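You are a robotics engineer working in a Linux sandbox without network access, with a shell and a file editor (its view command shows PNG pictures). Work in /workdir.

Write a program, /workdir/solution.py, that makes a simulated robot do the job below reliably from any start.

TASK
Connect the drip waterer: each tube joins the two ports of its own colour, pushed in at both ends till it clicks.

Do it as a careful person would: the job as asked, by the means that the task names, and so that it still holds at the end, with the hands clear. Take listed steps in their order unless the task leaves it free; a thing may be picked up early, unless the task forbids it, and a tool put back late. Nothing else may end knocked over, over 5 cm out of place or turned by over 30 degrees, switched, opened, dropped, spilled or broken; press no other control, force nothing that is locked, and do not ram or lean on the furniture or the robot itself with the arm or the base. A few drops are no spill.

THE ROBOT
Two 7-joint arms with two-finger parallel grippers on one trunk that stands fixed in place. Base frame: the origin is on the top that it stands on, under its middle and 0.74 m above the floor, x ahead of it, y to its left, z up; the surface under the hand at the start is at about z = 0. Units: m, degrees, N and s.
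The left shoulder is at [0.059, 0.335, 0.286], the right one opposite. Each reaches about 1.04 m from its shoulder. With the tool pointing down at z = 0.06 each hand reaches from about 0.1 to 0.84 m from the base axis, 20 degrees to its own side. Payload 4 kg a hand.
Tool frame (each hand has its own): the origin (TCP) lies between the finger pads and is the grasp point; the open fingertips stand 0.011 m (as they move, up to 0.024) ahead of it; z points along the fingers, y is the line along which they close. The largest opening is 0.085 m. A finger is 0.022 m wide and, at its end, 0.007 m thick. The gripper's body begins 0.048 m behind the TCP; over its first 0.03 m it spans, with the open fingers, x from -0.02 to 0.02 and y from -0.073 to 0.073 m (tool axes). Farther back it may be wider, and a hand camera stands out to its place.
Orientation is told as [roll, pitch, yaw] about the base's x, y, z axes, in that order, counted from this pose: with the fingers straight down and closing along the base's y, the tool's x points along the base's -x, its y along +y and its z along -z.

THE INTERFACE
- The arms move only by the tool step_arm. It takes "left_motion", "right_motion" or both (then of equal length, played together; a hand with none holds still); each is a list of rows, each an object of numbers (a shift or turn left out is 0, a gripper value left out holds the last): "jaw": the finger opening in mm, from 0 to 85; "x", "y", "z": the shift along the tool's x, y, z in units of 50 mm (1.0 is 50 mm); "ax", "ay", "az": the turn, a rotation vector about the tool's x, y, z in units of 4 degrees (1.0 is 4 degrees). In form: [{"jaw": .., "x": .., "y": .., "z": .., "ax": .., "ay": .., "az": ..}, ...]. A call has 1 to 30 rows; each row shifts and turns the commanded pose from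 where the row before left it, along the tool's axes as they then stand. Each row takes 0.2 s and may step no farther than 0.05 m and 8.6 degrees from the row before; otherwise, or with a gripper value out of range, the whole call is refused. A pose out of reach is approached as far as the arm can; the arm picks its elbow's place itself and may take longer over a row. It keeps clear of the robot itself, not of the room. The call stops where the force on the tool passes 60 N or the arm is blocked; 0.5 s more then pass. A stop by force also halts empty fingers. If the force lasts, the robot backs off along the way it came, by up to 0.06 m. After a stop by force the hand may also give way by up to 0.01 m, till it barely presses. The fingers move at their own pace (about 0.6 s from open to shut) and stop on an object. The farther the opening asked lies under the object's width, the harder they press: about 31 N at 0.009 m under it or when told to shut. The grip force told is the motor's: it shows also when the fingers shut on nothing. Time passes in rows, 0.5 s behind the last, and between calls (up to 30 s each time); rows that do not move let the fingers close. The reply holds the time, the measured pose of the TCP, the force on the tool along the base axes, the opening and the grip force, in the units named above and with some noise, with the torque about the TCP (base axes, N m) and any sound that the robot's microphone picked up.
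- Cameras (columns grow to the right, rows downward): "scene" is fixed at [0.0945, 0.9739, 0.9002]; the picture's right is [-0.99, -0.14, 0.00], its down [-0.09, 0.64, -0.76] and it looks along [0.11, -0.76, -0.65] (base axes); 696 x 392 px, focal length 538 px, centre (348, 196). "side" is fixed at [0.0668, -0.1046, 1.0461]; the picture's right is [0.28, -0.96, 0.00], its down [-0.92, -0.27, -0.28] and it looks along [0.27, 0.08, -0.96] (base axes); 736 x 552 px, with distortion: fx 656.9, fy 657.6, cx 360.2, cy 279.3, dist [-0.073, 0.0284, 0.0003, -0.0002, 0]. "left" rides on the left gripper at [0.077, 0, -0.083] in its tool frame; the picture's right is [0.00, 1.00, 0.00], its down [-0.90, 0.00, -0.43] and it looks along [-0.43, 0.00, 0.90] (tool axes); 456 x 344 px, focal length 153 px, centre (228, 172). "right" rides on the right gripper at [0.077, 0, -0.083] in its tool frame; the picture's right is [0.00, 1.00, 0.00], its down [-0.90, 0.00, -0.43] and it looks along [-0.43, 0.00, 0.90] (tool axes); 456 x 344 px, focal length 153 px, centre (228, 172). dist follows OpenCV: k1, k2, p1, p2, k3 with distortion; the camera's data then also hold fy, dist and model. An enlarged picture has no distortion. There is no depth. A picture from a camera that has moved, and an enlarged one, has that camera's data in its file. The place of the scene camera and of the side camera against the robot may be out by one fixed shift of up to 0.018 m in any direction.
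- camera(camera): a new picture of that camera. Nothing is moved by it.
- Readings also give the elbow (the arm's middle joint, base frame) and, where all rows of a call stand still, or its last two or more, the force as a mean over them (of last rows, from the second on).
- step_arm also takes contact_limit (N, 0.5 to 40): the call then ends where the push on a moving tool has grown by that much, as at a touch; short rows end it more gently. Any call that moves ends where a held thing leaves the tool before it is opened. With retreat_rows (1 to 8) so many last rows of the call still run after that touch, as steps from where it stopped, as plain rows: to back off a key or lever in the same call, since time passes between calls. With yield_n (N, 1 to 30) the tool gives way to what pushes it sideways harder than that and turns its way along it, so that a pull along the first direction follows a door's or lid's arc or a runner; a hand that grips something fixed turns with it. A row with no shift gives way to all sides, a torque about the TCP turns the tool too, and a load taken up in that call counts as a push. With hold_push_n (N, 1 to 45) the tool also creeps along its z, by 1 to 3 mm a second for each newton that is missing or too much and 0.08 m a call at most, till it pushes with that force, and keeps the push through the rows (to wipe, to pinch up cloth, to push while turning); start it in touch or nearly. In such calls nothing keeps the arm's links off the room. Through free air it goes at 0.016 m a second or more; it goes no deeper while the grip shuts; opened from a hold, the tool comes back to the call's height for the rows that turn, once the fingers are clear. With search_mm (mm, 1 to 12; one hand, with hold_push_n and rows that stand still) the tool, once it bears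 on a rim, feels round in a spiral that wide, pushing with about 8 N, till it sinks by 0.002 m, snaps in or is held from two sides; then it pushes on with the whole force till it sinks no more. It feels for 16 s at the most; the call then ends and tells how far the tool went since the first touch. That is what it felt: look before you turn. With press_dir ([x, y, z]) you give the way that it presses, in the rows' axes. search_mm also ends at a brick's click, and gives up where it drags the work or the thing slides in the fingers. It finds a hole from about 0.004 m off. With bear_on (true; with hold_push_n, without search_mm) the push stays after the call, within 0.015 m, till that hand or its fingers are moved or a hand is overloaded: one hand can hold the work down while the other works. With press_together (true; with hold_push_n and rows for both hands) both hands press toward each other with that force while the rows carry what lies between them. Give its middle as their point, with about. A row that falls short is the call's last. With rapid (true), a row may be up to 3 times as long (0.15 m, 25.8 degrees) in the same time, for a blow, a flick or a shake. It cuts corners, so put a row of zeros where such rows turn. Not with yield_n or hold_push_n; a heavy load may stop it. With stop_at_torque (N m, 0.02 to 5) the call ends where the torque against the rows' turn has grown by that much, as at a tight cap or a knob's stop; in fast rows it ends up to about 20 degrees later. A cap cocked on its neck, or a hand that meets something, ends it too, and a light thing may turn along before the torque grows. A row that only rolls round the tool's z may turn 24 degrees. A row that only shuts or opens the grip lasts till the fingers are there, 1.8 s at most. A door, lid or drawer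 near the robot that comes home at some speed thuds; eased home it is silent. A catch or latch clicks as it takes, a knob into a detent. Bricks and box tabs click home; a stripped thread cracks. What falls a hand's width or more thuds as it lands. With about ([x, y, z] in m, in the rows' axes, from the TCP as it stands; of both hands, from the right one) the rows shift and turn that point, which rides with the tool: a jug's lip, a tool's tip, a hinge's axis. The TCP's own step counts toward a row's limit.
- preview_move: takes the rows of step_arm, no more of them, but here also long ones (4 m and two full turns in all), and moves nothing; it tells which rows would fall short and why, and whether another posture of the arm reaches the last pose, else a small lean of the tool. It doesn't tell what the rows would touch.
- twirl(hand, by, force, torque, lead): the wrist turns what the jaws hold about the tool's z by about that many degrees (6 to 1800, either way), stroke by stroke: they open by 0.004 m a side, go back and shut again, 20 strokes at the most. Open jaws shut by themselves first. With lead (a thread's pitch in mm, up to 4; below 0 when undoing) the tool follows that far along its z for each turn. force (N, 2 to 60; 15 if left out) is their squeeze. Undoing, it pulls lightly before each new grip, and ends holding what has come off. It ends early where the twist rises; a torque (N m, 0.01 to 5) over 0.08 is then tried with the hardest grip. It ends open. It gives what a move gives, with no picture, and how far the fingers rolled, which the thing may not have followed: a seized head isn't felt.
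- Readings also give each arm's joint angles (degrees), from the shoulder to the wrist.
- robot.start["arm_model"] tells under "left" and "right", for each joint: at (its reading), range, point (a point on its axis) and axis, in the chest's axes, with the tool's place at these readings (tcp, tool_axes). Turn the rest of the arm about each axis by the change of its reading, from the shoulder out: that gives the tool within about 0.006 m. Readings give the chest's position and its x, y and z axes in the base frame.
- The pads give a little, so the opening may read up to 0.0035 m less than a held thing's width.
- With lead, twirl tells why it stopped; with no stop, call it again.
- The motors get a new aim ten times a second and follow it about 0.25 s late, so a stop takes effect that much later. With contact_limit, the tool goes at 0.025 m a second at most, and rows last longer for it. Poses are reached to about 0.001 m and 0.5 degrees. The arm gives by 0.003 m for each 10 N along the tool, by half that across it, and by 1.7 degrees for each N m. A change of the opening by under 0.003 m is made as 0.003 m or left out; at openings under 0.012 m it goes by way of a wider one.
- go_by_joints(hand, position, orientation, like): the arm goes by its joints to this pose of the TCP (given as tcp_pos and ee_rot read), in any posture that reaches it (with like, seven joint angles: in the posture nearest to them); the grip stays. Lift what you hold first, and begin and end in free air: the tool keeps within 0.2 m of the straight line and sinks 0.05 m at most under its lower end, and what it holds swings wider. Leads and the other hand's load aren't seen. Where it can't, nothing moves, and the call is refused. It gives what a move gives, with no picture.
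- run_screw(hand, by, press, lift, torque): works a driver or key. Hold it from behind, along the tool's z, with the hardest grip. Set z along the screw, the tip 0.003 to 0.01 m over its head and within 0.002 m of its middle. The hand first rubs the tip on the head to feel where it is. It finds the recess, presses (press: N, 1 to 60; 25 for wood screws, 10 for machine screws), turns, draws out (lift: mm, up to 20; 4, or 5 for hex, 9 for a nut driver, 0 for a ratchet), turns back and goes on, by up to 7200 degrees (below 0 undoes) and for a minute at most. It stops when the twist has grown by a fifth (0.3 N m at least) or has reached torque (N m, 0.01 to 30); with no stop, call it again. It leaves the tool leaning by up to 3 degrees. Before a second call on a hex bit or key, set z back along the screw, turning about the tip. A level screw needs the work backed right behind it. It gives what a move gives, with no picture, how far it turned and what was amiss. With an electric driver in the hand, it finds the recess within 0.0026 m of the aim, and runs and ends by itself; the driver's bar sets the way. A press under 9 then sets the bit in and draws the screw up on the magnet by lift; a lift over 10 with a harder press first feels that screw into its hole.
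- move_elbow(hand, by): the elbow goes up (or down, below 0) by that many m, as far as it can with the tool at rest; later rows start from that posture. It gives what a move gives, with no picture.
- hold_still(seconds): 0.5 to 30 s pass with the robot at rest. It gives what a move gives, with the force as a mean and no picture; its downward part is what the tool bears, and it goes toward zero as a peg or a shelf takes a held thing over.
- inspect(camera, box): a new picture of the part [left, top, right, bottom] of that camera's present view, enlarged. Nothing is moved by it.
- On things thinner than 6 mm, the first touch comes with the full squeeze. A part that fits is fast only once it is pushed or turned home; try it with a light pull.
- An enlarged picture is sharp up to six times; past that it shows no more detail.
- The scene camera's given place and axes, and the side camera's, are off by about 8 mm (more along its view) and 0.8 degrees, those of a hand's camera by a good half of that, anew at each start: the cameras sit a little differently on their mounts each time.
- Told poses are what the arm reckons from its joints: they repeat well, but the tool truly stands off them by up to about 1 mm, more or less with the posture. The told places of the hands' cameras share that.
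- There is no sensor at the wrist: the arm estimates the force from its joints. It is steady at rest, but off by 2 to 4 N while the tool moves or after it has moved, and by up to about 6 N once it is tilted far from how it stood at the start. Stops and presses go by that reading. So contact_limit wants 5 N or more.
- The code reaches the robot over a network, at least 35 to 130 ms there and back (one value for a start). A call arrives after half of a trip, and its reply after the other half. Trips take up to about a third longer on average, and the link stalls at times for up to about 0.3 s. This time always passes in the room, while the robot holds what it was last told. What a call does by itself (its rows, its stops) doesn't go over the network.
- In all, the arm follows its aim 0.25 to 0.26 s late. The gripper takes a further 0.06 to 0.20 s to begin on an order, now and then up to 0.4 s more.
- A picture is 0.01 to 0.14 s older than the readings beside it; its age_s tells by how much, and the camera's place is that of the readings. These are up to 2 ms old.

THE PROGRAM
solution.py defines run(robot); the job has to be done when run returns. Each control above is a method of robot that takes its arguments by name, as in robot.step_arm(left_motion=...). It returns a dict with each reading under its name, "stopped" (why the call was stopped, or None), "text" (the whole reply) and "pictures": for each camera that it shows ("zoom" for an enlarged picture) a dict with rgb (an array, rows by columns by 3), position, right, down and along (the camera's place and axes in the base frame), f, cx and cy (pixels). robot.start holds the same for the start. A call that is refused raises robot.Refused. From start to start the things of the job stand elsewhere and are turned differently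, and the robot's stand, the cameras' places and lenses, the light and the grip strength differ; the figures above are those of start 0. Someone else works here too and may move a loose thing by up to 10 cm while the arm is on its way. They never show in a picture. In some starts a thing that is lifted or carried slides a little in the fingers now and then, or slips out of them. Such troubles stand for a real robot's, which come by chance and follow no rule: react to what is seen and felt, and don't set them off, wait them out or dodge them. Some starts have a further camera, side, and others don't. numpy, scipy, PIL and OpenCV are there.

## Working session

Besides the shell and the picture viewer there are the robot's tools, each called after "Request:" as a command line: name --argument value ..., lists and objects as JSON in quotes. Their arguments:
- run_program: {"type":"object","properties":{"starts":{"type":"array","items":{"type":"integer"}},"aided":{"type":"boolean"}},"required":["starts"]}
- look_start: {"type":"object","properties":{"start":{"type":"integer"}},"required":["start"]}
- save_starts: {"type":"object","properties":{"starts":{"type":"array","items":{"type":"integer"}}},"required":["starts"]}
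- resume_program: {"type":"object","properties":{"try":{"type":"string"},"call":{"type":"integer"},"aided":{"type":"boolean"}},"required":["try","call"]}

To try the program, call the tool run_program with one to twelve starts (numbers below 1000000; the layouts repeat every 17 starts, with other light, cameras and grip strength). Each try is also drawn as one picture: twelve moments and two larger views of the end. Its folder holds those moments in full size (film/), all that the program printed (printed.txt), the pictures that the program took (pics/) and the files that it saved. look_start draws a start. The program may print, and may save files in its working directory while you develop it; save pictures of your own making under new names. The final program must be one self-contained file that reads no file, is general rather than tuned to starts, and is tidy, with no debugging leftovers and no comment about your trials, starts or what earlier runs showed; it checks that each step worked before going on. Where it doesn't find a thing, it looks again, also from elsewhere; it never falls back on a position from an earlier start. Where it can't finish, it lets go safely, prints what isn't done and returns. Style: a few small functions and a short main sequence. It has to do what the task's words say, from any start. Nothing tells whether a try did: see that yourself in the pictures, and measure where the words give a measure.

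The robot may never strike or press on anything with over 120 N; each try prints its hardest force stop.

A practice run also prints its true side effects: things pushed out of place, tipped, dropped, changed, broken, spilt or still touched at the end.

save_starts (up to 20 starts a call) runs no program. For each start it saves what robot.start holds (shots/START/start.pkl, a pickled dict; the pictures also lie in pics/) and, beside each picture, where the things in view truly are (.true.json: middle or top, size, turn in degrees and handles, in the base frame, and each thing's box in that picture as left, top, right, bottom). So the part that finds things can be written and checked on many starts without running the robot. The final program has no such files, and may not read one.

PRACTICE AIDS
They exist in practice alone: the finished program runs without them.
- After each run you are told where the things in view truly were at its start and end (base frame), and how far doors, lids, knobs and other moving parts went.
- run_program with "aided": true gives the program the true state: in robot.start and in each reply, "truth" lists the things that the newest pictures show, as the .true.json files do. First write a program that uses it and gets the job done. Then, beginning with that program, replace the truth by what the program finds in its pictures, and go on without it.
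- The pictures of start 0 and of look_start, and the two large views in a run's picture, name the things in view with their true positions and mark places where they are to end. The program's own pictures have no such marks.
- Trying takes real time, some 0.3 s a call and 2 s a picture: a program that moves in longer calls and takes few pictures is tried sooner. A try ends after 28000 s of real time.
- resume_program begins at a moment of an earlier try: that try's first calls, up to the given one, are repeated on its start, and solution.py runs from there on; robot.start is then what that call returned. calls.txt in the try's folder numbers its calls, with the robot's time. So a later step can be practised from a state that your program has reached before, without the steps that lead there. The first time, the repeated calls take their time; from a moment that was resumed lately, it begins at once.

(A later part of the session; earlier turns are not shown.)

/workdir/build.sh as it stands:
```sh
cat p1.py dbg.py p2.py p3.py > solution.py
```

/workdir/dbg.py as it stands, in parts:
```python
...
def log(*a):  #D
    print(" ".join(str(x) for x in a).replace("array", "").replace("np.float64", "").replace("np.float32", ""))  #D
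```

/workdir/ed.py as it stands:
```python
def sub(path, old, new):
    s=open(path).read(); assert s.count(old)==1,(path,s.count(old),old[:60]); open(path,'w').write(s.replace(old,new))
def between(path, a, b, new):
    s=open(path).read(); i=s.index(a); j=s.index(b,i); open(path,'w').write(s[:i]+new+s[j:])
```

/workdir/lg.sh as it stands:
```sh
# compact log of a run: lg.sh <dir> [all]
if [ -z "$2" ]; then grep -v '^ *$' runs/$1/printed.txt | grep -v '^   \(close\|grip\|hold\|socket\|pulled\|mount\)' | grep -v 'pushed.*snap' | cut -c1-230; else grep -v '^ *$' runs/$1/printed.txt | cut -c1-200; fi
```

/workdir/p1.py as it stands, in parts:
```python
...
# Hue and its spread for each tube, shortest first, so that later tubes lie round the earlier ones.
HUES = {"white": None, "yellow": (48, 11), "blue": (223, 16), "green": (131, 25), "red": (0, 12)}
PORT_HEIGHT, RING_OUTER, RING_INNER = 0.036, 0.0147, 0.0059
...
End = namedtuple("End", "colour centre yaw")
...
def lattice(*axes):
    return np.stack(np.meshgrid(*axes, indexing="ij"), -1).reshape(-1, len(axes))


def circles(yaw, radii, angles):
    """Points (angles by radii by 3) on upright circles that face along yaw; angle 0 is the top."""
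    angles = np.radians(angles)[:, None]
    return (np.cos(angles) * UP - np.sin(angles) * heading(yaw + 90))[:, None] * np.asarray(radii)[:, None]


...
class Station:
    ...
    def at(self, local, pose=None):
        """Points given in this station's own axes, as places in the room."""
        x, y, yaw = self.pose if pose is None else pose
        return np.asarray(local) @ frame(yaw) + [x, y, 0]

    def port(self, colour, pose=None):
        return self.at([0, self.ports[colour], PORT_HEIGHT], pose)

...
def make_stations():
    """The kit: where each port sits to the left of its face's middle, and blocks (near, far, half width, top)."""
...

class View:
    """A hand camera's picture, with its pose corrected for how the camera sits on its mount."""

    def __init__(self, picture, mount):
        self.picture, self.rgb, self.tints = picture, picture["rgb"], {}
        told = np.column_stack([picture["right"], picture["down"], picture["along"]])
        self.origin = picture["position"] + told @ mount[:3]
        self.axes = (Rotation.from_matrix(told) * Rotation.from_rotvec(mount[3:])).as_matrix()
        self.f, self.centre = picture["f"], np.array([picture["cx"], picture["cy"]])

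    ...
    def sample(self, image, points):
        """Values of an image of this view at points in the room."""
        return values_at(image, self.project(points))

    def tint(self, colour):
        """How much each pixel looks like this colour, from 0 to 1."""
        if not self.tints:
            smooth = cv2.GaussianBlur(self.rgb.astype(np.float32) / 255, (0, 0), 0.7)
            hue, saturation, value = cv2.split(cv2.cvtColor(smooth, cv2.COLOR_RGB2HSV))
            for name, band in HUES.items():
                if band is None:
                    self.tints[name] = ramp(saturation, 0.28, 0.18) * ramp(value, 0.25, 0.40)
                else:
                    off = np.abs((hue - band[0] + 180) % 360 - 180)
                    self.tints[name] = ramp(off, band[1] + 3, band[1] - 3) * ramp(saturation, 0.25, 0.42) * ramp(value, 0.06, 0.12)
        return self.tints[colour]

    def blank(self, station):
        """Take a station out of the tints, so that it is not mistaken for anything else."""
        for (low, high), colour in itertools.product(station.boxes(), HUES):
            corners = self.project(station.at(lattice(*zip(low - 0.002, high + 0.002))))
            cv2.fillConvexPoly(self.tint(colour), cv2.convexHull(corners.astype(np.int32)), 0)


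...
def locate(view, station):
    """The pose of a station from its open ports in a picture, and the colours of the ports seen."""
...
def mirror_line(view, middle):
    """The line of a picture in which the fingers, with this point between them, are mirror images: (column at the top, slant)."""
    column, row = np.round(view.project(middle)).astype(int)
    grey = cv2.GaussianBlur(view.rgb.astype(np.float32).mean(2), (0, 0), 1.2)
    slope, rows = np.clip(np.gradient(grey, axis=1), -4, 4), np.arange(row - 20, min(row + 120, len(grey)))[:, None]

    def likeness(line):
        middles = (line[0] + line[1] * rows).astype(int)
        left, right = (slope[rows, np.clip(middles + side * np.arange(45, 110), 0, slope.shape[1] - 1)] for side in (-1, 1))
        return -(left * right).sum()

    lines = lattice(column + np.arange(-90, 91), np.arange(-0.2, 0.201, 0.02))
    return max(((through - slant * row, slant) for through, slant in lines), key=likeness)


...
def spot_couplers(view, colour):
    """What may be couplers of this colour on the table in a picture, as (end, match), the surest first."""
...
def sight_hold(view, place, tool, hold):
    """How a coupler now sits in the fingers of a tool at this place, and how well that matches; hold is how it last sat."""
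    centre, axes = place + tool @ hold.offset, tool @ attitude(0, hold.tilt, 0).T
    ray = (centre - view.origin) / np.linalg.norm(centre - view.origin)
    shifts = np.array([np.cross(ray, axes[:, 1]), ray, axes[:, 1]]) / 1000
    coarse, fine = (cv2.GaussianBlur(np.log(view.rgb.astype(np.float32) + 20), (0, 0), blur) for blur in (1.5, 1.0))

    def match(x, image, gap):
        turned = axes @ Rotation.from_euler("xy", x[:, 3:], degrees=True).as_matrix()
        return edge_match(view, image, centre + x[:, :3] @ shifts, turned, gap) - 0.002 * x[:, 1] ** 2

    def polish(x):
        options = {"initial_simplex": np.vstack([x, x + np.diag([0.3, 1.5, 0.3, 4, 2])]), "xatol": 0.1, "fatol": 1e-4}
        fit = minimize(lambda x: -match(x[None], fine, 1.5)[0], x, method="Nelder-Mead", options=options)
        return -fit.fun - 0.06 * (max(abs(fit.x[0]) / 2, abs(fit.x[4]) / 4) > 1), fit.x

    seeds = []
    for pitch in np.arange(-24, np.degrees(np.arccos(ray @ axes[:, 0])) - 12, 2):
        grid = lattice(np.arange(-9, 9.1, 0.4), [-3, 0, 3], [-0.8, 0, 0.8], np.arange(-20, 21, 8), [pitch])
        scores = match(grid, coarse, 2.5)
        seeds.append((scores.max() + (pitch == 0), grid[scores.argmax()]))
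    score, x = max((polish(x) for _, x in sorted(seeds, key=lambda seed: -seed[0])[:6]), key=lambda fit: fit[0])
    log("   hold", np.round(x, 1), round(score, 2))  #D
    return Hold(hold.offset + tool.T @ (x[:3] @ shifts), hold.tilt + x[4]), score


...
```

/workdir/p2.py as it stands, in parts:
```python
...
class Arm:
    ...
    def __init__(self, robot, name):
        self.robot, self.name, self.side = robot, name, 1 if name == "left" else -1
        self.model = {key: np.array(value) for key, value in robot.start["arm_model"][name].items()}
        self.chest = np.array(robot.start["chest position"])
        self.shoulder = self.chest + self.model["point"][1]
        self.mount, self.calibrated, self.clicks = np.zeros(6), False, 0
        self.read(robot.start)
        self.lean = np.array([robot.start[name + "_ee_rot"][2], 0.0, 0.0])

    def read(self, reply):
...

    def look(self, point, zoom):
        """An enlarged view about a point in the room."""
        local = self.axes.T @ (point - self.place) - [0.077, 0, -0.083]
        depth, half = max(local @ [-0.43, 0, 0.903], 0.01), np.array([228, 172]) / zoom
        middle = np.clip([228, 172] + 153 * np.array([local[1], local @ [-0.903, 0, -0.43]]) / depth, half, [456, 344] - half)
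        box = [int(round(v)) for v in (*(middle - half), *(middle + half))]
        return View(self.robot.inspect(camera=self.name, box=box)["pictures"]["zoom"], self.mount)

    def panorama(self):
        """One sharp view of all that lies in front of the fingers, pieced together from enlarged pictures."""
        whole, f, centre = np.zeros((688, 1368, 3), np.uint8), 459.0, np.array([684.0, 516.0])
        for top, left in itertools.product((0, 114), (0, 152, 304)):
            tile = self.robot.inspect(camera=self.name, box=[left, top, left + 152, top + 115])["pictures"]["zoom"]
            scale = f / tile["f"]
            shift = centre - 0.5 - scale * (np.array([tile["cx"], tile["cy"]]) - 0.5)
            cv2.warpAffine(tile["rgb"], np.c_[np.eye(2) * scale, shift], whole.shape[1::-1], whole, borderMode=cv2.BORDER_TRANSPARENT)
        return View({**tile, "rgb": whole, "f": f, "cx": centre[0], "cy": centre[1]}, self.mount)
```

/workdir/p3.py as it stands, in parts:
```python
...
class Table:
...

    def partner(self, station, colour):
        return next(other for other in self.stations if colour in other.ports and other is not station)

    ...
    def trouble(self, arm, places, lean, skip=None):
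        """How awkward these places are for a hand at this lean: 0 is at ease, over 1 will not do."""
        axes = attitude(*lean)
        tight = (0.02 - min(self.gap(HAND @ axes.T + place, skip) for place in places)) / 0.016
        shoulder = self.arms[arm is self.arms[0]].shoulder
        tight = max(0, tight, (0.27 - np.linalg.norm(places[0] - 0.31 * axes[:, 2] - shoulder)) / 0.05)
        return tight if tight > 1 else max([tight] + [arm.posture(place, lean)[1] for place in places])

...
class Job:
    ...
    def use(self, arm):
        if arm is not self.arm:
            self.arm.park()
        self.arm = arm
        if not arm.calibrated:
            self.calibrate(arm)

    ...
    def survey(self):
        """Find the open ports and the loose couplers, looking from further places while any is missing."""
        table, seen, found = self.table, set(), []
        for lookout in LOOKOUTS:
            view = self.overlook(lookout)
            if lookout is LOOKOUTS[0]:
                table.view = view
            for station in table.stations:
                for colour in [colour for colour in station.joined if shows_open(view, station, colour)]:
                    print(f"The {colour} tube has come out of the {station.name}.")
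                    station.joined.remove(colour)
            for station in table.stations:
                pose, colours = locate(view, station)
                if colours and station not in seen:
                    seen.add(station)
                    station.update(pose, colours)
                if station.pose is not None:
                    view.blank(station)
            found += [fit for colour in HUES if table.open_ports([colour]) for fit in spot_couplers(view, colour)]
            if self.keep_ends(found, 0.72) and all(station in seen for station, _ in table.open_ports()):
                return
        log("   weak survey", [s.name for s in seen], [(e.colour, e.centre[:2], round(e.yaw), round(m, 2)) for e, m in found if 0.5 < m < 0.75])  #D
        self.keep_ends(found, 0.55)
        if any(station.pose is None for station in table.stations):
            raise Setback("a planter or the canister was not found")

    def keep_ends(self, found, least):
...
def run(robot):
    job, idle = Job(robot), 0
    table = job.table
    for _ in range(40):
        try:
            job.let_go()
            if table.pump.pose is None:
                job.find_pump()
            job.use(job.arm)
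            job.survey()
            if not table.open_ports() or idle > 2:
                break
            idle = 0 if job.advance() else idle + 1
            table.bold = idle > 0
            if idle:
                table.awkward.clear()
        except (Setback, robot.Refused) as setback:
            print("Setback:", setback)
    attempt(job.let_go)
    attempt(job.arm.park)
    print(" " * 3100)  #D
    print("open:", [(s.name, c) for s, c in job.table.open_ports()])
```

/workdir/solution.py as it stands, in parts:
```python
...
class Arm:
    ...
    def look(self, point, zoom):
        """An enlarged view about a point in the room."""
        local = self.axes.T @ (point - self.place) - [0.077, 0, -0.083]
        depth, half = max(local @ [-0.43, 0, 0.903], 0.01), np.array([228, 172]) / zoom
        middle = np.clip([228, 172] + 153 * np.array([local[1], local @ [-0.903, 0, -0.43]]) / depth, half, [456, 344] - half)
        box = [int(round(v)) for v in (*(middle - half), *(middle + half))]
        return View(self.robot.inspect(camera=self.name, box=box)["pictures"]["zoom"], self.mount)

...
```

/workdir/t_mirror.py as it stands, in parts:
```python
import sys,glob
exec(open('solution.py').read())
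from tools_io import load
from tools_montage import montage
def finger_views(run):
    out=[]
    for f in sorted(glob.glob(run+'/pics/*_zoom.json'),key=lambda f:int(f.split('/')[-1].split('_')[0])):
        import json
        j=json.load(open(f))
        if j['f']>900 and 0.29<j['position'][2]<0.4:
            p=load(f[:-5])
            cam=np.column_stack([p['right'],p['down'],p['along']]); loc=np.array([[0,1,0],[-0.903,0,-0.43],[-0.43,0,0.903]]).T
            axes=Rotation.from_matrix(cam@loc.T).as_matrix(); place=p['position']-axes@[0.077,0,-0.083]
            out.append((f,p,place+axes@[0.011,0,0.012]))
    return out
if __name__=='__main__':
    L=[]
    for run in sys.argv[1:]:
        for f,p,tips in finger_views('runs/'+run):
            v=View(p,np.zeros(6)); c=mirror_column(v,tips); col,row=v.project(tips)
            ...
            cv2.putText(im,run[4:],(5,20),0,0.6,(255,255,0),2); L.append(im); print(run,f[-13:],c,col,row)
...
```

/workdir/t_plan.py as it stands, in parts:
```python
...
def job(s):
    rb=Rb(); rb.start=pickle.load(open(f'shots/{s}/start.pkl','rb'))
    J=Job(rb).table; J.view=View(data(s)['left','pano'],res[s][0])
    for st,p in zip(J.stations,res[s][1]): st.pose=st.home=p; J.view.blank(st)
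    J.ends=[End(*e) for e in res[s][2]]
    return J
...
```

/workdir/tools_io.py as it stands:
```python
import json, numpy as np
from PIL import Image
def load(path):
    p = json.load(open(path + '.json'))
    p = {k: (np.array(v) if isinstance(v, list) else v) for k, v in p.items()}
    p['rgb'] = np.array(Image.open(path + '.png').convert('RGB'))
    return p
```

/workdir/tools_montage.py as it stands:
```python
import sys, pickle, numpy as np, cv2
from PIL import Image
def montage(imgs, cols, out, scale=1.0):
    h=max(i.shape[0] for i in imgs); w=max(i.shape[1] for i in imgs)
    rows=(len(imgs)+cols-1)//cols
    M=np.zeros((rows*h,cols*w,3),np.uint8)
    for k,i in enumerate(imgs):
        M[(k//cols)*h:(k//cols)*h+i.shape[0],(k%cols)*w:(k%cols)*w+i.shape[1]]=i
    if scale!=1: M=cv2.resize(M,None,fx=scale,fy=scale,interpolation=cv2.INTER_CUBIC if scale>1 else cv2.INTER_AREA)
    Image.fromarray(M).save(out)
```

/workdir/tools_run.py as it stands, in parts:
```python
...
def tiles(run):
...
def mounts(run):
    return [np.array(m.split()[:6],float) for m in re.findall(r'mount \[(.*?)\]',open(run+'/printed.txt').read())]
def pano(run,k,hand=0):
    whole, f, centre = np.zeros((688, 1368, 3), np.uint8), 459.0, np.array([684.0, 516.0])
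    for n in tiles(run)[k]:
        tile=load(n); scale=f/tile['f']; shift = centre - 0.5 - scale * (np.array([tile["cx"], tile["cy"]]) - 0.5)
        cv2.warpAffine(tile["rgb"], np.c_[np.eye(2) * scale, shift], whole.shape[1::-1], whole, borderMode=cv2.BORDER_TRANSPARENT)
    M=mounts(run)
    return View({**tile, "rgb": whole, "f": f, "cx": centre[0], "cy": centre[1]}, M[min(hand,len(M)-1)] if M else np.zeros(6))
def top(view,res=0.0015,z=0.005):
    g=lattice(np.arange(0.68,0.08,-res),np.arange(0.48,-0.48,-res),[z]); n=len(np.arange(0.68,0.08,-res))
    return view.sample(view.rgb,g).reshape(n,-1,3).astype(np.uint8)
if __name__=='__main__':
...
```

View /workdir/tmp/a.png

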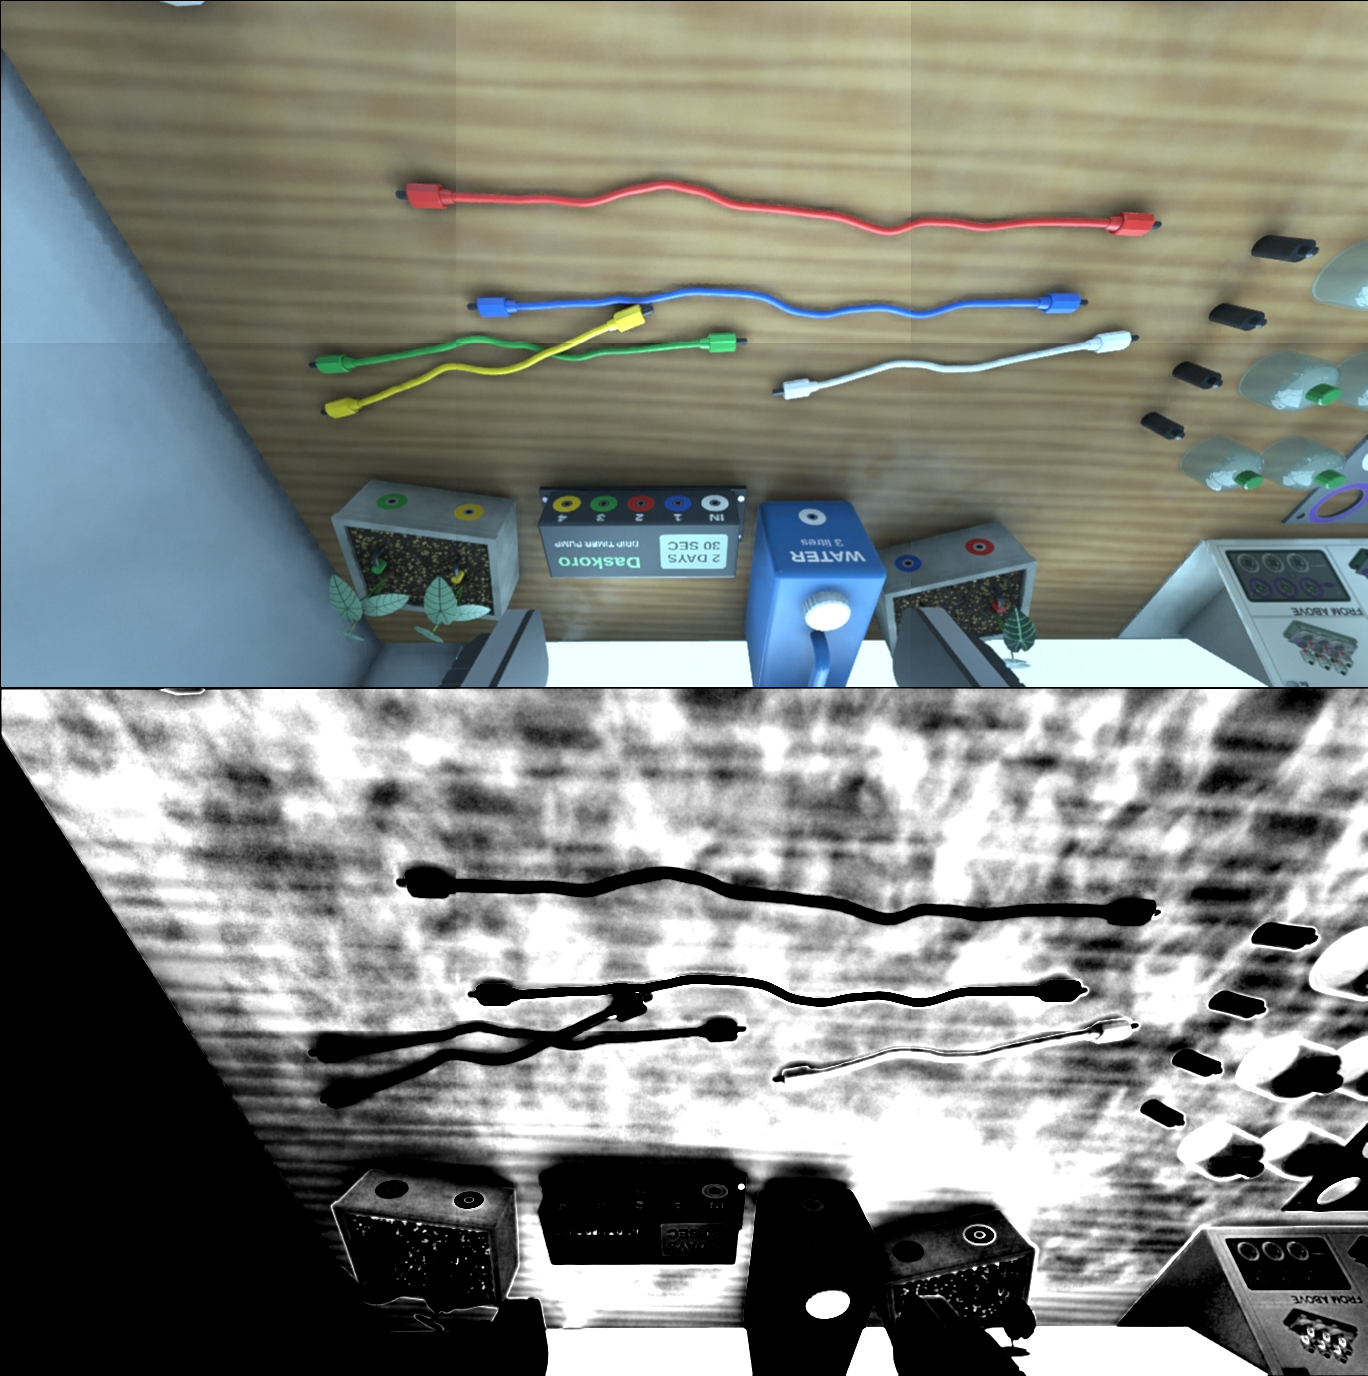

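```bash
cd /workdir && cat > t_wb.py <<'E'
from tools_run import *
from t_mirror import finger_views
import pickle
rows={}
for run in sorted(glob.glob('runs/01[3-9]_*')+glob.glob('runs/02*_*')):
    s=run.split('start')[1]; t=open(run+'/printed.txt').read()
    if s in rows or not mounts(run) or len(tiles(run))<2: continue
    v=pano(run,1,0); pump=make_stations()[0]; pump.pose=np.array(re.findall(r'mount \[(.*?)\]',t)[0].split()[6:9],float)
    med=lambda v,p: np.median(v.sample(v.rgb,p).reshape(-1,3),0)
    table=med(v,lattice(np.arange(0.2,0.43,0.005),np.arange(-0.3,0.3,0.005),[0]))
    ring=med(v,pump.port('white')+circles(0,[0.009,0.011],np.arange(0,360,20)))
    top=med(v,pump.at(lattice(np.arange(0.005,0.07,0.003),np.arange(-0.095,0.02,0.003),[0.071])))
    f,p,tips=finger_views(run)[0]; fv=View(p,mounts(run)[0])
    cam=np.column_stack([p['right'],p['down'],p['along']]); loc=np.array([[0,1,0],[-0.903,0,-0.43],[-0.43,0,0.903]]).T
    ax=Rotation.from_matrix(cam@loc.T).as_matrix()
    fing=med(fv,tips+lattice([0],[-0.012,-0.011,0.011,0.012],np.arange(-0.012,0,0.001))@ax.T)
    fits=[f for f in spot_couplers(v,'white') if f[1]>0.8]
    if s=='88': fits=[(End('white',np.array([0.364,0.1,0.0075]),0),1)]
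    if not fits: print('no white',s); continue
    w=med(v,fits[0][0].centre+lattice([-0.003,0,0.003],[-0.003,0,0.003],[0.006]))
    rows[s]=np.array([table,ring,top,fing,w])
pickle.dump(rows,open('tmp/wb.pkl','wb'))
A=np.array(list(rows.values())); C=np.log(A[...,[0,2]]/A[...,1:2])
for k,n in enumerate('table ring top finger white'.split()):
    print(n,'rgb',np.median(A[:,k],0),'chroma mean',C[:,k].mean(0).round(3),'sd',C[:,k].std(0).round(3),'min',C[:,k].min(0).round(2),'max',C[:,k].max(0).round(2),'| white-this sd',(C[:,4]-C[:,k]).std(0).round(3),'table-this sd',(C[:,0]-C[:,k]).std(0).round(3))
print(len(A)); print(rows['88'])
E
python t_wb.py
```

```text
table rgb [121.5244  91.501   69.7344] chroma mean [ 0.265 -0.256] sd [0.051 0.025] min [ 0.02 -0.32] max [ 0.34 -0.18] | white-this sd [0.028 0.027] table-this sd [0. 0.]
ring rgb [134.0625 134.4023 143.1001] chroma mean [-0.007  0.058] sd [0.043 0.02 ] min [-0.22  0.02] max [0.06 0.1 ] | white-this sd [0.023 0.022] table-this sd [0.012 0.019]
top rgb [85.2598 87.9219 94.5312] chroma mean [-0.049  0.08 ] sd [0.051 0.028] min [-0.29  0.02] max [0.04 0.15] | white-this sd [0.028 0.029] table-this sd [0.011 0.01 ]
finger rgb [95.5986 93.958  99.6743] chroma mean [0.02  0.097] sd [0.045 0.021] min [-0.2   0.06] max [0.09 0.15] | white-this sd [0.025 0.022] table-this sd [0.012 0.018]
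white rgb [199.9297 204.9922 214.0781] chroma mean [-0.017  0.035] sd [0.032 0.025] min [-0.12 -0.  ] max [0.05 0.09] | white-this sd [0. 0.] table-this sd [0.028 0.027]
41
[[133.1572 130.418  108.4102]
 [147.7236 184.1016 202.7266]
 [100.1152 133.5425 155.1523]
 [ 91.5449 111.3672 128.3359]
 [226.3828 254.6172 254.8867]]
```

Request:
save_starts --starts '[200,201,202,203,204,205,206,207,208,209,210,211,212,213,214,215,216,217,218,88]'

```text
shots/200: start.pkl, pics/000_scene.true.json, pics/000_right.true.json, pics/000_left.true.json, pics/000_side.true.json
shots/201: start.pkl, pics/000_scene.true.json, pics/000_right.true.json, pics/000_left.true.json, pics/000_side.true.json
shots/202: start.pkl, pics/000_scene.true.json, pics/000_right.true.json, pics/000_left.true.json, pics/000_side.true.json
shots/203: start.pkl, pics/000_scene.true.json, pics/000_right.true.json, pics/000_left.true.json, pics/000_side.true.json
shots/204: start.pkl, pics/000_scene.true.json, pics/000_right.true.json, pics/000_left.true.json, pics/000_side.true.json
shots/205: start.pkl, pics/000_scene.true.json, pics/000_right.true.json, pics/000_left.true.json, pics/000_side.true.json
shots/206: start.pkl, pics/000_scene.true.json, pics/000_right.true.json, pics/000_left.true.json, pics/000_side.true.json
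shots/207: start.pkl, pics/000_scene.true.json, pics/000_right.true.json, pics/000_left.true.json, pics/000_side.true.json
shots/208: start.pkl, pics/000_scene.true.json, pics/000_right.true.json, pics/000_left.true.json, pics/000_side.true.json
shots/209: start.pkl, pics/000_scene.true.json, pics/000_right.true.json, pics/000_left.true.json, pics/000_side.true.json
shots/210: start.pkl, pics/000_scene.true.json, pics/000_right.true.json, pics/000_left.true.json, pics/000_side.true.json
shots/211: start.pkl, pics/000_scene.true.json, pics/000_right.true.json, pics/000_left.true.json, pics/000_side.true.json
shots/212: start.pkl, pics/000_scene.true.json, pics/000_right.true.json, pics/000_left.true.json, pics/000_side.true.json
shots/213: start.pkl, pics/000_scene.true.json, pics/000_right.true.json, pics/000_left.true.json, pics/000_side.true.json
shots/214: start.pkl, pics/000_scene.true.json, pics/000_right.true.json, pics/000_left.true.json, pics/000_side.true.json
shots/215: start.pkl, pics/000_scene.true.json, pics/000_right.true.json, pics/000_left.true.json, pics/000_side.true.json
shots/216: start.pkl, pics/000_scene.true.json, pics/000_right.true.json, pics/000_left.true.json, pics/000_side.true.json
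shots/217: start.pkl, pics/000_scene.true.json, pics/000_right.true.json, pics/000_left.true.json, pics/000_side.true.json
shots/218: start.pkl, pics/000_scene.true.json, pics/000_right.true.json, pics/000_left.true.json, pics/000_side.true.json
shots/88: start.pkl, pics/000_scene.true.json, pics/000_right.true.json, pics/000_left.true.json, pics/000_side.true.json
```

Request:
save_starts --starts '[219,220,221,222,223,224,225,226,227,228,229,230,231,232,233,234,235,236,237,238]'

```text
shots/219: start.pkl, pics/000_scene.true.json, pics/000_right.true.json, pics/000_left.true.json, pics/000_side.true.json
shots/220: start.pkl, pics/000_scene.true.json, pics/000_right.true.json, pics/000_left.true.json, pics/000_side.true.json
shots/221: start.pkl, pics/000_scene.true.json, pics/000_right.true.json, pics/000_left.true.json, pics/000_side.true.json
shots/222: start.pkl, pics/000_scene.true.json, pics/000_right.true.json, pics/000_left.true.json, pics/000_side.true.json
shots/223: start.pkl, pics/000_scene.true.json, pics/000_right.true.json, pics/000_left.true.json, pics/000_side.true.json
shots/224: start.pkl, pics/000_scene.true.json, pics/000_right.true.json, pics/000_left.true.json, pics/000_side.true.json
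shots/225: start.pkl, pics/000_scene.true.json, pics/000_right.true.json, pics/000_left.true.json, pics/000_side.true.json
shots/226: start.pkl, pics/000_scene.true.json, pics/000_right.true.json, pics/000_left.true.json, pics/000_side.true.json
shots/227: start.pkl, pics/000_scene.true.json, pics/000_right.true.json, pics/000_left.true.json, pics/000_side.true.json
shots/228: start.pkl, pics/000_scene.true.json, pics/000_right.true.json, pics/000_left.true.json, pics/000_side.true.json
shots/229: start.pkl, pics/000_scene.true.json, pics/000_right.true.json, pics/000_left.true.json, pics/000_side.true.json
shots/230: start.pkl, pics/000_scene.true.json, pics/000_right.true.json, pics/000_left.true.json, pics/000_side.true.json
shots/231: start.pkl, pics/000_scene.true.json, pics/000_right.true.json, pics/000_left.true.json, pics/000_side.true.json
shots/232: start.pkl, pics/000_scene.true.json, pics/000_right.true.json, pics/000_left.true.json, pics/000_side.true.json
shots/233: start.pkl, pics/000_scene.true.json, pics/000_right.true.json, pics/000_left.true.json, pics/000_side.true.json
shots/234: start.pkl, pics/000_scene.true.json, pics/000_right.true.json, pics/000_left.true.json, pics/000_side.true.json
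shots/235: start.pkl, pics/000_scene.true.json, pics/000_right.true.json, pics/000_left.true.json, pics/000_side.true.json
shots/236: start.pkl, pics/000_scene.true.json, pics/000_right.true.json, pics/000_left.true.json, pics/000_side.true.json
shots/237: start.pkl, pics/000_scene.true.json, pics/000_right.true.json, pics/000_left.true.json, pics/000_side.true.json
shots/238: start.pkl, pics/000_scene.true.json, pics/000_right.true.json, pics/000_left.true.json, pics/000_side.true.json
```

```bash
cd /workdir && cat > t_cast.py <<'E'
import pickle,glob,sys,numpy as np,cv2
from tools_montage import montage
exec(open('solution.py').read())
L=[];R=[]
for d in sorted(glob.glob('shots/*'),key=lambda d:int(d.split('/')[1])):
    s=pickle.load(open(d+'/start.pkl','rb')); r=[]
    for c in 'left','right':
        v=View(s['pictures'][c],np.zeros(6))
        px=v.sample(v.rgb,lattice(np.arange(0.25,0.42,0.005),np.arange(-0.25,0.25,0.005),[0])); px=px[px.sum(1)>0]
        t=np.median(px,0); g=v.rgb.astype(np.float32).mean(2); r+=[np.log(t[0]/t[1])-0.27,np.log(t[2]/t[1])+0.256,t[1],np.median(np.abs(g-cv2.blur(g,(3,3))))]
    R.append([int(d.split('/')[1])]+r)
    if int(d.split('/')[1]) in map(int,sys.argv[1:]):
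        for c in 'left','right':
            im=s['pictures'][c]['rgb'].copy(); cv2.putText(im,d[6:]+c,(5,20),0,0.6,(255,255,0),2); L.append(im)
R=np.array(R); print(len(R),'pct',np.percentile(np.r_[R[:,1:5],R[:,5:]],[0,5,50,95,100],axis=0).round(2).T.tolist())
for r in R:
    if np.abs(r[[1,2,5,6]]).max()>0.11 or min(r[3],r[7])<65 or max(r[3],r[7])>135: print(r.round(2).tolist())
if L: montage(L,4,'tmp/a.png',0.75)
E
python t_cast.py
```

```text
57 pct [[-0.25, -0.05, 0.01, 0.05, 0.11], [-0.14, -0.06, -0.02, 0.04, 0.07], [63.91, 71.61, 88.39, 114.14, 142.0], [0.52, 0.56, 0.85, 1.53, 1.74]]
[2.0, 0.0, -0.01, 80.5, 0.93, 0.05, -0.14, 83.5, 0.67]
[10.0, 0.05, -0.05, 77.24, 0.89, 0.11, -0.11, 81.53, 0.52]
[16.0, -0.06, -0.01, 63.91, 0.74, -0.04, 0.0, 93.48, 0.78]
[88.0, -0.25, 0.06, 124.23, 0.93, -0.01, -0.03, 96.94, 1.11]
[219.0, 0.05, -0.05, 87.62, 1.63, -0.02, -0.0, 142.0, 0.93]
```

```bash
cd /workdir && python t_cast.py 88 219 10 2 >/dev/null
```

```text
(no output)
```

View /workdir/tmp/a.png

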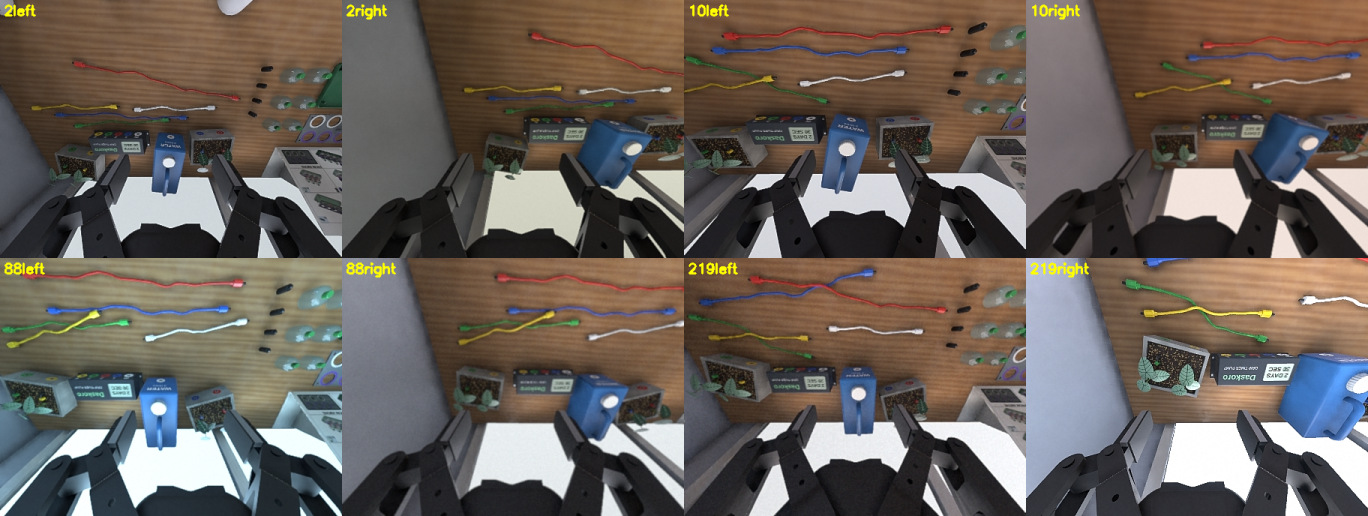

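```bash
cd /workdir && cat > tmp/t4.py <<'E'
import pickle,glob,numpy as np,cv2
exec(open('solution.py').read())
T=[];G=[];N=[]
def grey_ref(rgb):
    px=rgb[250:].reshape(-1,3).astype(float); b=px.sum(1)
    lo,hi=np.percentile(b,[15,45]); return px[(b>=lo)&(b<=hi)].mean(0)
for d in sorted(glob.glob('shots/*'),key=lambda d:int(d.split('/')[1])):
    s=pickle.load(open(d+'/start.pkl','rb'))
    for c in 'left','right':
        v=View(s['pictures'][c],np.zeros(6))
        px=v.sample(v.rgb,lattice(np.arange(0.25,0.42,0.005),np.arange(-0.25,0.25,0.005),[0])); px=px[px.sum(1)>0]
        T.append(np.median(px,0)); G.append(grey_ref(v.rgb)); N.append(d[6:]+c)
T,G=np.array(T),np.array(G); ct=np.log(T[:,[0,2]]/T[:,1:2]); cg=np.log(G[:,[0,2]]/G[:,1:2])
print('grey',np.median(G,0),cg.mean(0),cg.std(0),'table sd',ct.std(0),'resid sd',(ct-cg).std(0),'max',np.abs(ct-cg-(ct-cg).mean(0)).max(0))
for n in '88left','2right','10right','219right': k=N.index(n); print(n,G[k].round(1),(cg[k]-cg.mean(0)).round(2),(ct[k]-ct.mean(0)).round(2))
print('table log ratio R/B after',np.percentile((ct-cg+cg.mean(0))@[1,-1],[0,5,50,95,100]))
E
python tmp/t4.py
```

```text
grey [32.4749 31.9885 35.5957] [0.014  0.1014] [0.047  0.0311] table sd [0.0398 0.0323] resid sd [0.0181 0.0188] max [0.0493 0.061 ]
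88left [36.  47.1 55.4] [-0.28  0.06] [-0.25  0.08]
2right [27.6 26.4 25.4] [ 0.03 -0.14] [ 0.04 -0.12]
10right [33.6 29.5 29.9] [ 0.12 -0.09] [ 0.11 -0.1 ]
219right [48.9 49.8 55.7] [-0.03  0.01] [-0.02  0.01]
table log ratio R/B after [0.4729 0.5019 0.5436 0.5831 0.6195]
```

```bash
cd /workdir && cat > tmp/e1.py <<'E'
from ed import *
sub('p1.py','''class View:
''','''def white_balance(rgb):
    """The gains that undo a hand camera's colour cast, judged by the bluish black gripper that fills the foot of its picture."""
    pixels = rgb[len(rgb) * 3 // 4:].reshape(-1, 3).astype(np.float32)
    dark = pixels[np.argsort(pixels.sum(1))][len(pixels) // 7:len(pixels) * 3 // 7]
    gains = np.float32([1.015, 1.0, 1.1]) / (dark.mean(0) + 0.1)
    return gains / gains.min()


class View:
''')
sub('p1.py','''cv2.GaussianBlur(self.rgb.astype(np.float32) / 255, (0, 0), 0.7)''','''cv2.GaussianBlur(np.minimum(self.rgb / 255, 1), (0, 0), 0.7)''')
sub('p1.py','''view.rgb.astype(np.float32).mean(2)''','''view.rgb.mean(2)''')
sub('p1.py','''np.log(view.rgb.astype(np.float32) + 20)''','''np.log(view.rgb + 20)''')
sub('p2.py','''        self.read(robot.start)
''','''        self.gains = white_balance(robot.start["pictures"][name]["rgb"])
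        self.read(robot.start)
''')
sub('p2.py','''    def look(self, point, zoom):''','''    def enlarge(self, box):
        picture = self.robot.inspect(camera=self.name, box=box)["pictures"]["zoom"]
        return {**picture, "rgb": picture["rgb"].astype(np.float32) * self.gains}

    def look(self, point, zoom):''')
sub('p2.py','''        box = [int(round(v)) for v in (*(middle - half), *(middle + half))]
        return View(self.robot.inspect(camera=self.name, box=box)["pictures"]["zoom"], self.mount)''','''        return View(self.enlarge([int(round(v)) for v in (*(middle - half), *(middle + half))]), self.mount)''')
sub('p2.py','''np.zeros((688, 1368, 3), np.uint8)''','''np.zeros((688, 1368, 3), np.float32)''')
sub('p2.py','''self.robot.inspect(camera=self.name, box=[left, top, left + 152, top + 115])["pictures"]["zoom"]''','''self.enlarge([left, top, left + 152, top + 115])''')
sub('tools_run.py','''    return View({**tile, "rgb": whole,''','''    whole=whole.astype(np.float32)*gains(run,hand)
    return View({**tile, "rgb": whole,''')
sub('tools_run.py','''def pano(''','''def gains(run,hand):
    f=glob.glob(run+'/pics/000_%s.png'%['left','right'][hand])
    return white_balance(load(f[0][:-4])['rgb']) if f else np.ones(3,np.float32)
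def pano(''')
sub('tools_run.py','''view.sample(view.rgb,g).reshape(n,-1,3).astype''','''view.sample(view.rgb,g).reshape(n,-1,3).clip(0,255).astype''')
E
PYTHONPATH=. python tmp/e1.py; sh build.sh; ls runs/021_start88/pics | head -4; cat > tmp/t3.py <<'E'
import sys; sys.path.insert(0,'.')
from tools_run import *
import pickle,tools_run
tools_run.gains=lambda run,hand: white_balance(pickle.load(open('shots/88/start.pkl','rb'))['pictures']['left']['rgb'])
v=pano('runs/021_start88',1,0); print(tools_run.gains(0,0),v.rgb.dtype)
from PIL import Image
Image.fromarray(np.vstack([v.rgb.clip(0,255).astype(np.uint8),np.repeat((v.tint('white')*255).astype(np.uint8)[...,None],3,2)])).resize((820,825)).save('tmp/a.png')
S=make_stations()
for s in S: s.pose,c=locate(v,s); print(s.name,s.pose,c)
for s in S: v.blank(s)
for c in HUES: print(c,[(e.centre[:2].round(3).tolist(),round(m,2)) for e,m in spot_couplers(v,c)[:3]])
E
python tmp/t3.py
```

```text
000_left.json
000_left.png
000_right.json
000_right.png
[1.3997 1.0622 1.    ] float32
pump [ 0.4806 -0.0557 -0.1917] ['white', 'blue', 'red', 'green', 'yellow']
canister [ 0.4808  0.0243 -0.0832] ['white']
left planter [ 0.5597  0.2974 18.4163] ['red', 'blue']
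right planter [  0.4828  -0.2837 -10.7448] ['yellow', 'green']
white [([0.322, 0.385], np.float64(0.87)), ([0.365, 0.102], np.float64(0.84)), ([0.522, 0.141], np.float64(0.7))]
yellow [([0.381, -0.351], np.float64(0.88))]
blue [([0.288, -0.174], np.float64(0.88)), ([0.289, 0.322], np.float64(0.83)), ([0.566, 0.208], np.float64(0.64))]
green [([0.337, -0.337], np.float64(0.86)), ([0.32, 0.027], np.float64(0.82))]
red [([0.208, -0.206], np.float64(0.9)), ([0.23, 0.351], np.float64(0.89))]
```

View /workdir/tmp/a.png

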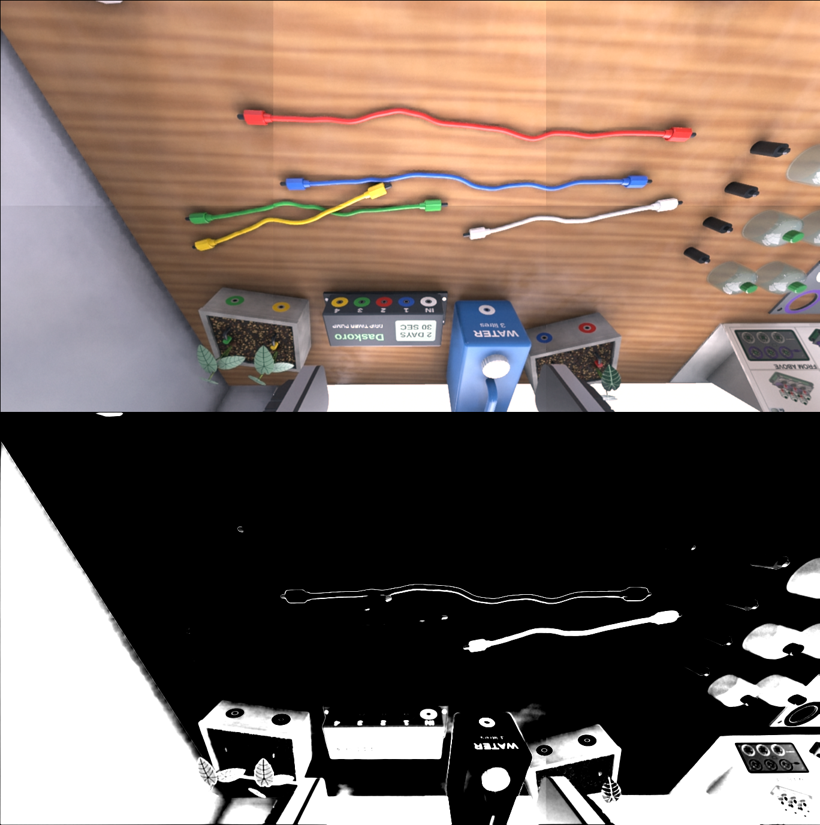

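```bash
cd /workdir && cat > t_stress.py <<'E'
from tools_run import *
from multiprocessing import Pool
rng=np.random.default_rng(0)
def sat(i,k): g=i.mean(2,keepdims=True); return g+(i-g)*k
P={'plain':lambda i:i,'dark':lambda i:i*0.55,'bright':lambda i:i*1.7,'g.65':lambda i:255*(i/255)**0.65,'g1.45':lambda i:255*(i/255)**1.45*1.2,
   'blur':lambda i:cv2.GaussianBlur(i,(0,0),1.6),'noise':lambda i:i+rng.normal(0,9,i.shape),'sat.7':lambda i:sat(i,0.7),'sat1.4':lambda i:sat(i,1.4)}
def one(run):
    v0=pano('runs/'+run,1,0); out={}; ref=None
    for n,f in P.items():
        v=View({**v0.picture,'rgb':np.clip(f(v0.rgb),0,255).astype(np.float32)},mounts('runs/'+run)[0])
        S=make_stations(); miss=[]; poses=[]
        for s in S:
            s.pose,c=locate(v,s); poses.append(s.pose)
            if s.pose is not None: v.blank(s)
        E=[(e,m) for c in HUES for e,m in spot_couplers(v,c) if m>0.72]
        if ref is None: ref=(poses,E)
        miss+=[s.name[:4].upper() for s,p,q in zip(S,poses,ref[0]) if q is not None and (p is None or np.abs(p-q)[:2].max()>0.004)]
        miss+=[e.colour[0] for e,_ in ref[1] if not any(np.linalg.norm(e.centre-o.centre)<0.004 and abs((e.yaw-o.yaw+180)%360-180)<20 for o,_ in E)]
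        miss+=['+'+o.colour[0] for o,_ in E if not any(np.linalg.norm(e.centre-o.centre)<0.004 for e,_ in ref[1])]
        out[n]=miss if n!='plain' else [str(len(E))]
    return out
if __name__=='__main__':
    R=Pool(2).map(one,sys.argv[1:])
    for n in P: print(n.ljust(7),' | '.join(' '.join(r[n]) for r in R))
E
sed -i 's/"yellow": (48, 11)/"yellow": (52, 15)/' p1.py; sh build.sh; time python t_stress.py 021_start85 021_start88 021_start90 021_start91 021_start94 021_start96 021_start98 021_start99 021_start100 018_start84
```

```text
plain   11 | 10 | 11 | 10 | 10 | 10 | 10 | 10 | 10 | 10
dark    CANI RIGH |  | CANI w w w |  | CANI w | CANI | CANI | CANI w | CANI | CANI
bright   | y b b g r |  |  |  |  |  | b | b | 
g.65    RIGH w w g | w b g g | w w g | w g | w g | g | w g | w g | g | w w g
g1.45    |  |  |  |  |  |  |  |  | 
blur    RIGH +y +y |  |  |  |  |  |  |  |  | RIGH y
noise    |  |  |  |  |  |  |  |  | 
sat.7   g | g | g |  | g | g |  | g | g | 
sat1.4   |  |  |  |  |  |  |  |  | 
real	1m25.113s
user	2m22.888s
sys	0m1.422s
```

```bash
cd /workdir && cat > tmp/e1.py <<'E'
from ed import *
sub('p1.py','''    """The gains that undo a hand camera's colour cast, judged by the bluish black gripper that fills the foot of its picture."""''','''    """The gains that undo a hand camera's dimness and its colour cast, judged by the bluish black gripper at the foot of its picture."""''')
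sub('p1.py','''    return gains / gains.min()
''','''    return gains / gains.min() * np.float32(np.clip(90 / (np.median(rgb[:len(rgb) // 2]) + 1), 1, 3))
''')
sub('p3.py','''        if any(station.pose is None for station in table.stations):
            raise''','''        if any(station.pose is None for station in table.stations):
            self.use(table.other(self.arm))
            raise''')
sub('p3.py','''    def partner(self, station, colour):''','''    def other(self, arm):
        return self.arms[arm is self.arms[0]]

    def partner(self, station, colour):''')
sub('p3.py','''        shoulder = self.arms[arm is self.arms[0]].shoulder
        tight = max(0, tight, (0.27 - np.linalg.norm(places[0] - 0.31 * axes[:, 2] - shoulder)) / 0.05)''','''        tight = max(0, tight, (0.27 - np.linalg.norm(places[0] - 0.31 * axes[:, 2] - self.other(arm).shoulder)) / 0.05)''')
sub('p3.py','''                table.awkward.clear()
''','''                table.awkward.clear()
                job.use(table.other(job.arm))
''')
E
PYTHONPATH=. python tmp/e1.py; sh build.sh; python - <<'E'
import pickle,glob
exec(open('solution.py').read())
G=np.array([white_balance(pickle.load(open(d+'/start.pkl','rb'))['pictures'][c]['rgb']) for d in glob.glob('shots/*') for c in ('left','right')])
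print(G.dtype,np.percentile(G,[0,25,50,75,100],axis=0))
E
for s in 85 90 91 94 96 98 99 100; do echo "== $s $(grep -c RIM runs/021_start$s/printed.txt) rim"; sh lg.sh 021_start$s | grep -v '^   \(in\|full\|rest\|no plan\|canister\|left pl\|right pl\)\|^connect\|force on the tool changed' | cut -c1-140; done; grep -h pulled runs/021*/printed.txt | awk '{print $2, int($3/2)*2}' | sort | uniq -c | tr '\n' ';'
```

```text
float32 [[1.     1.     1.    ]
 [1.007  1.0228 1.0112]
 [1.0664 1.055  1.0593]
 [1.1538 1.1686 1.1617]
 [1.5212 1.4417 1.4286]]
== 85 0 rim
open: []
== 90 0 rim
shift white [0.4352 0.1142] -79 right [0.4352 0.1142] [-79.   0.  15.] 22 0
   caged 1.3 -1.5 0 0.85
shift red [0.1959 0.2418] 92 left [0.1959 0.2418] [92. 20. 15.] 22 0
   caged 5.9 -0.8 7 0.79
     fly left [ 0.4048  0.3528  0.21   -3.4288 10.3188  0.    ] strain 1.21 [-64.  17. -70. 120.  22.  45. 165.]
open: []
== 91 1 rim
   route 3 0.02
open: []
== 94 1 rim
shift yellow [ 0.4339 -0.1197] 99 left [ 0.4339 -0.1197] [ 99.  10. -15.] 22 0
   caged 2.2 0.6 1 0.83
   pump at [ 0.4801 -0.0546 -0.8663] was [ 0.483  -0.0588 -1.1454] 
open: []
== 96 1 rim
shift yellow [0.4399 0.0749] 99 left [0.4399 0.0749] [99.  0.  0.] 22 0
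   caged 2.3 -0.7 1 0.86
   pushed [-4.5 -0.1  1.5] [-2.   0.9  0.9] None
   weak survey ['left planter', 'pump'] [('blue', ([ 0.4025, -0.1542]), -82, (0.54)), ('blue', ([ 0.4025, -0.1543]), -82, (0.54)), ('blue', 
shift blue [ 0.4021 -0.1538] -81 right [ 0.3933 -0.0996] [-76.   0.   0.] 13 0
shift red [0.184  0.3428] 94 right [0.184  0.3428] [-266.   20.   15.] 22 0
open: []
== 98 0 rim
   route 3 0.02
     fly left [  0.5313   0.2677   0.21     9.4571  28.2329 -16.    ] strain 2.36 [-15.  14. -20. 121. -10.  15. 172.]
   pushed [-4.3  0.4 -2.2] [-4.1  1.6  1.1] None
open: []
== 99 1 rim
shift green [ 0.2555 -0.258 ] -100 left [ 0.2555 -0.258 ] [260.  10.   0.] 22 0.0051
     fly left [  0.4148   0.1145   0.4258 124.8412  19.       0.    ] strain 5.50 [ 47.  26.  20.  55.   0. 114.  28.]
open: []
== 100 0 rim
     fly left [  0.433    0.238    0.1051  36.2568  28.4564 -18.    ] strain 2.11 [-18.  46. -70. 142. 104.  65.  12.]
     fly left [  0.5195   0.2743   0.21    16.5922  28.6085 -24.    ] strain 6.73 [-27.  14. -31. 123. -17.  15. 172.]
shift blue [ 0.2867 -0.1387] -111 right [ 0.2867 -0.1387] [-111.    0.    0.] 22 0.0051
   down [-0.1315  0.4294  8.1   ] [0.3 0.  2.2]
Setback: the fingers met something on their way down
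shift blue [ 0.2873 -0.1387] -110 right [ 0.2873 -0.1387] [-110.    0.    0.] 22 0.0051
   down [0.0844 0.1442 8.    ] [0.3 1.  1.4]
Setback: the fingers met something on their way down
shift blue [ 0.2882 -0.139 ] -109 right [0.3422 0.0165] [-109.    0.    0.] 13 0
shift green [ 0.438  -0.0344] 40 left [ 0.4126 -0.0584] [50. 10.  0.] 13 0
open: []
     16 0.1 0;      7 0.1 2;      1 0.1 4;     22 0.2 0;     18 0.2 2;      2 0.2 4;      3 0.3 0;      6 0.3 2;      2 0.3 4;      1 0.4 2;      2 0.4 4;      1 1.0 6;      1 1.8 2;      1 4.6 -2;
```

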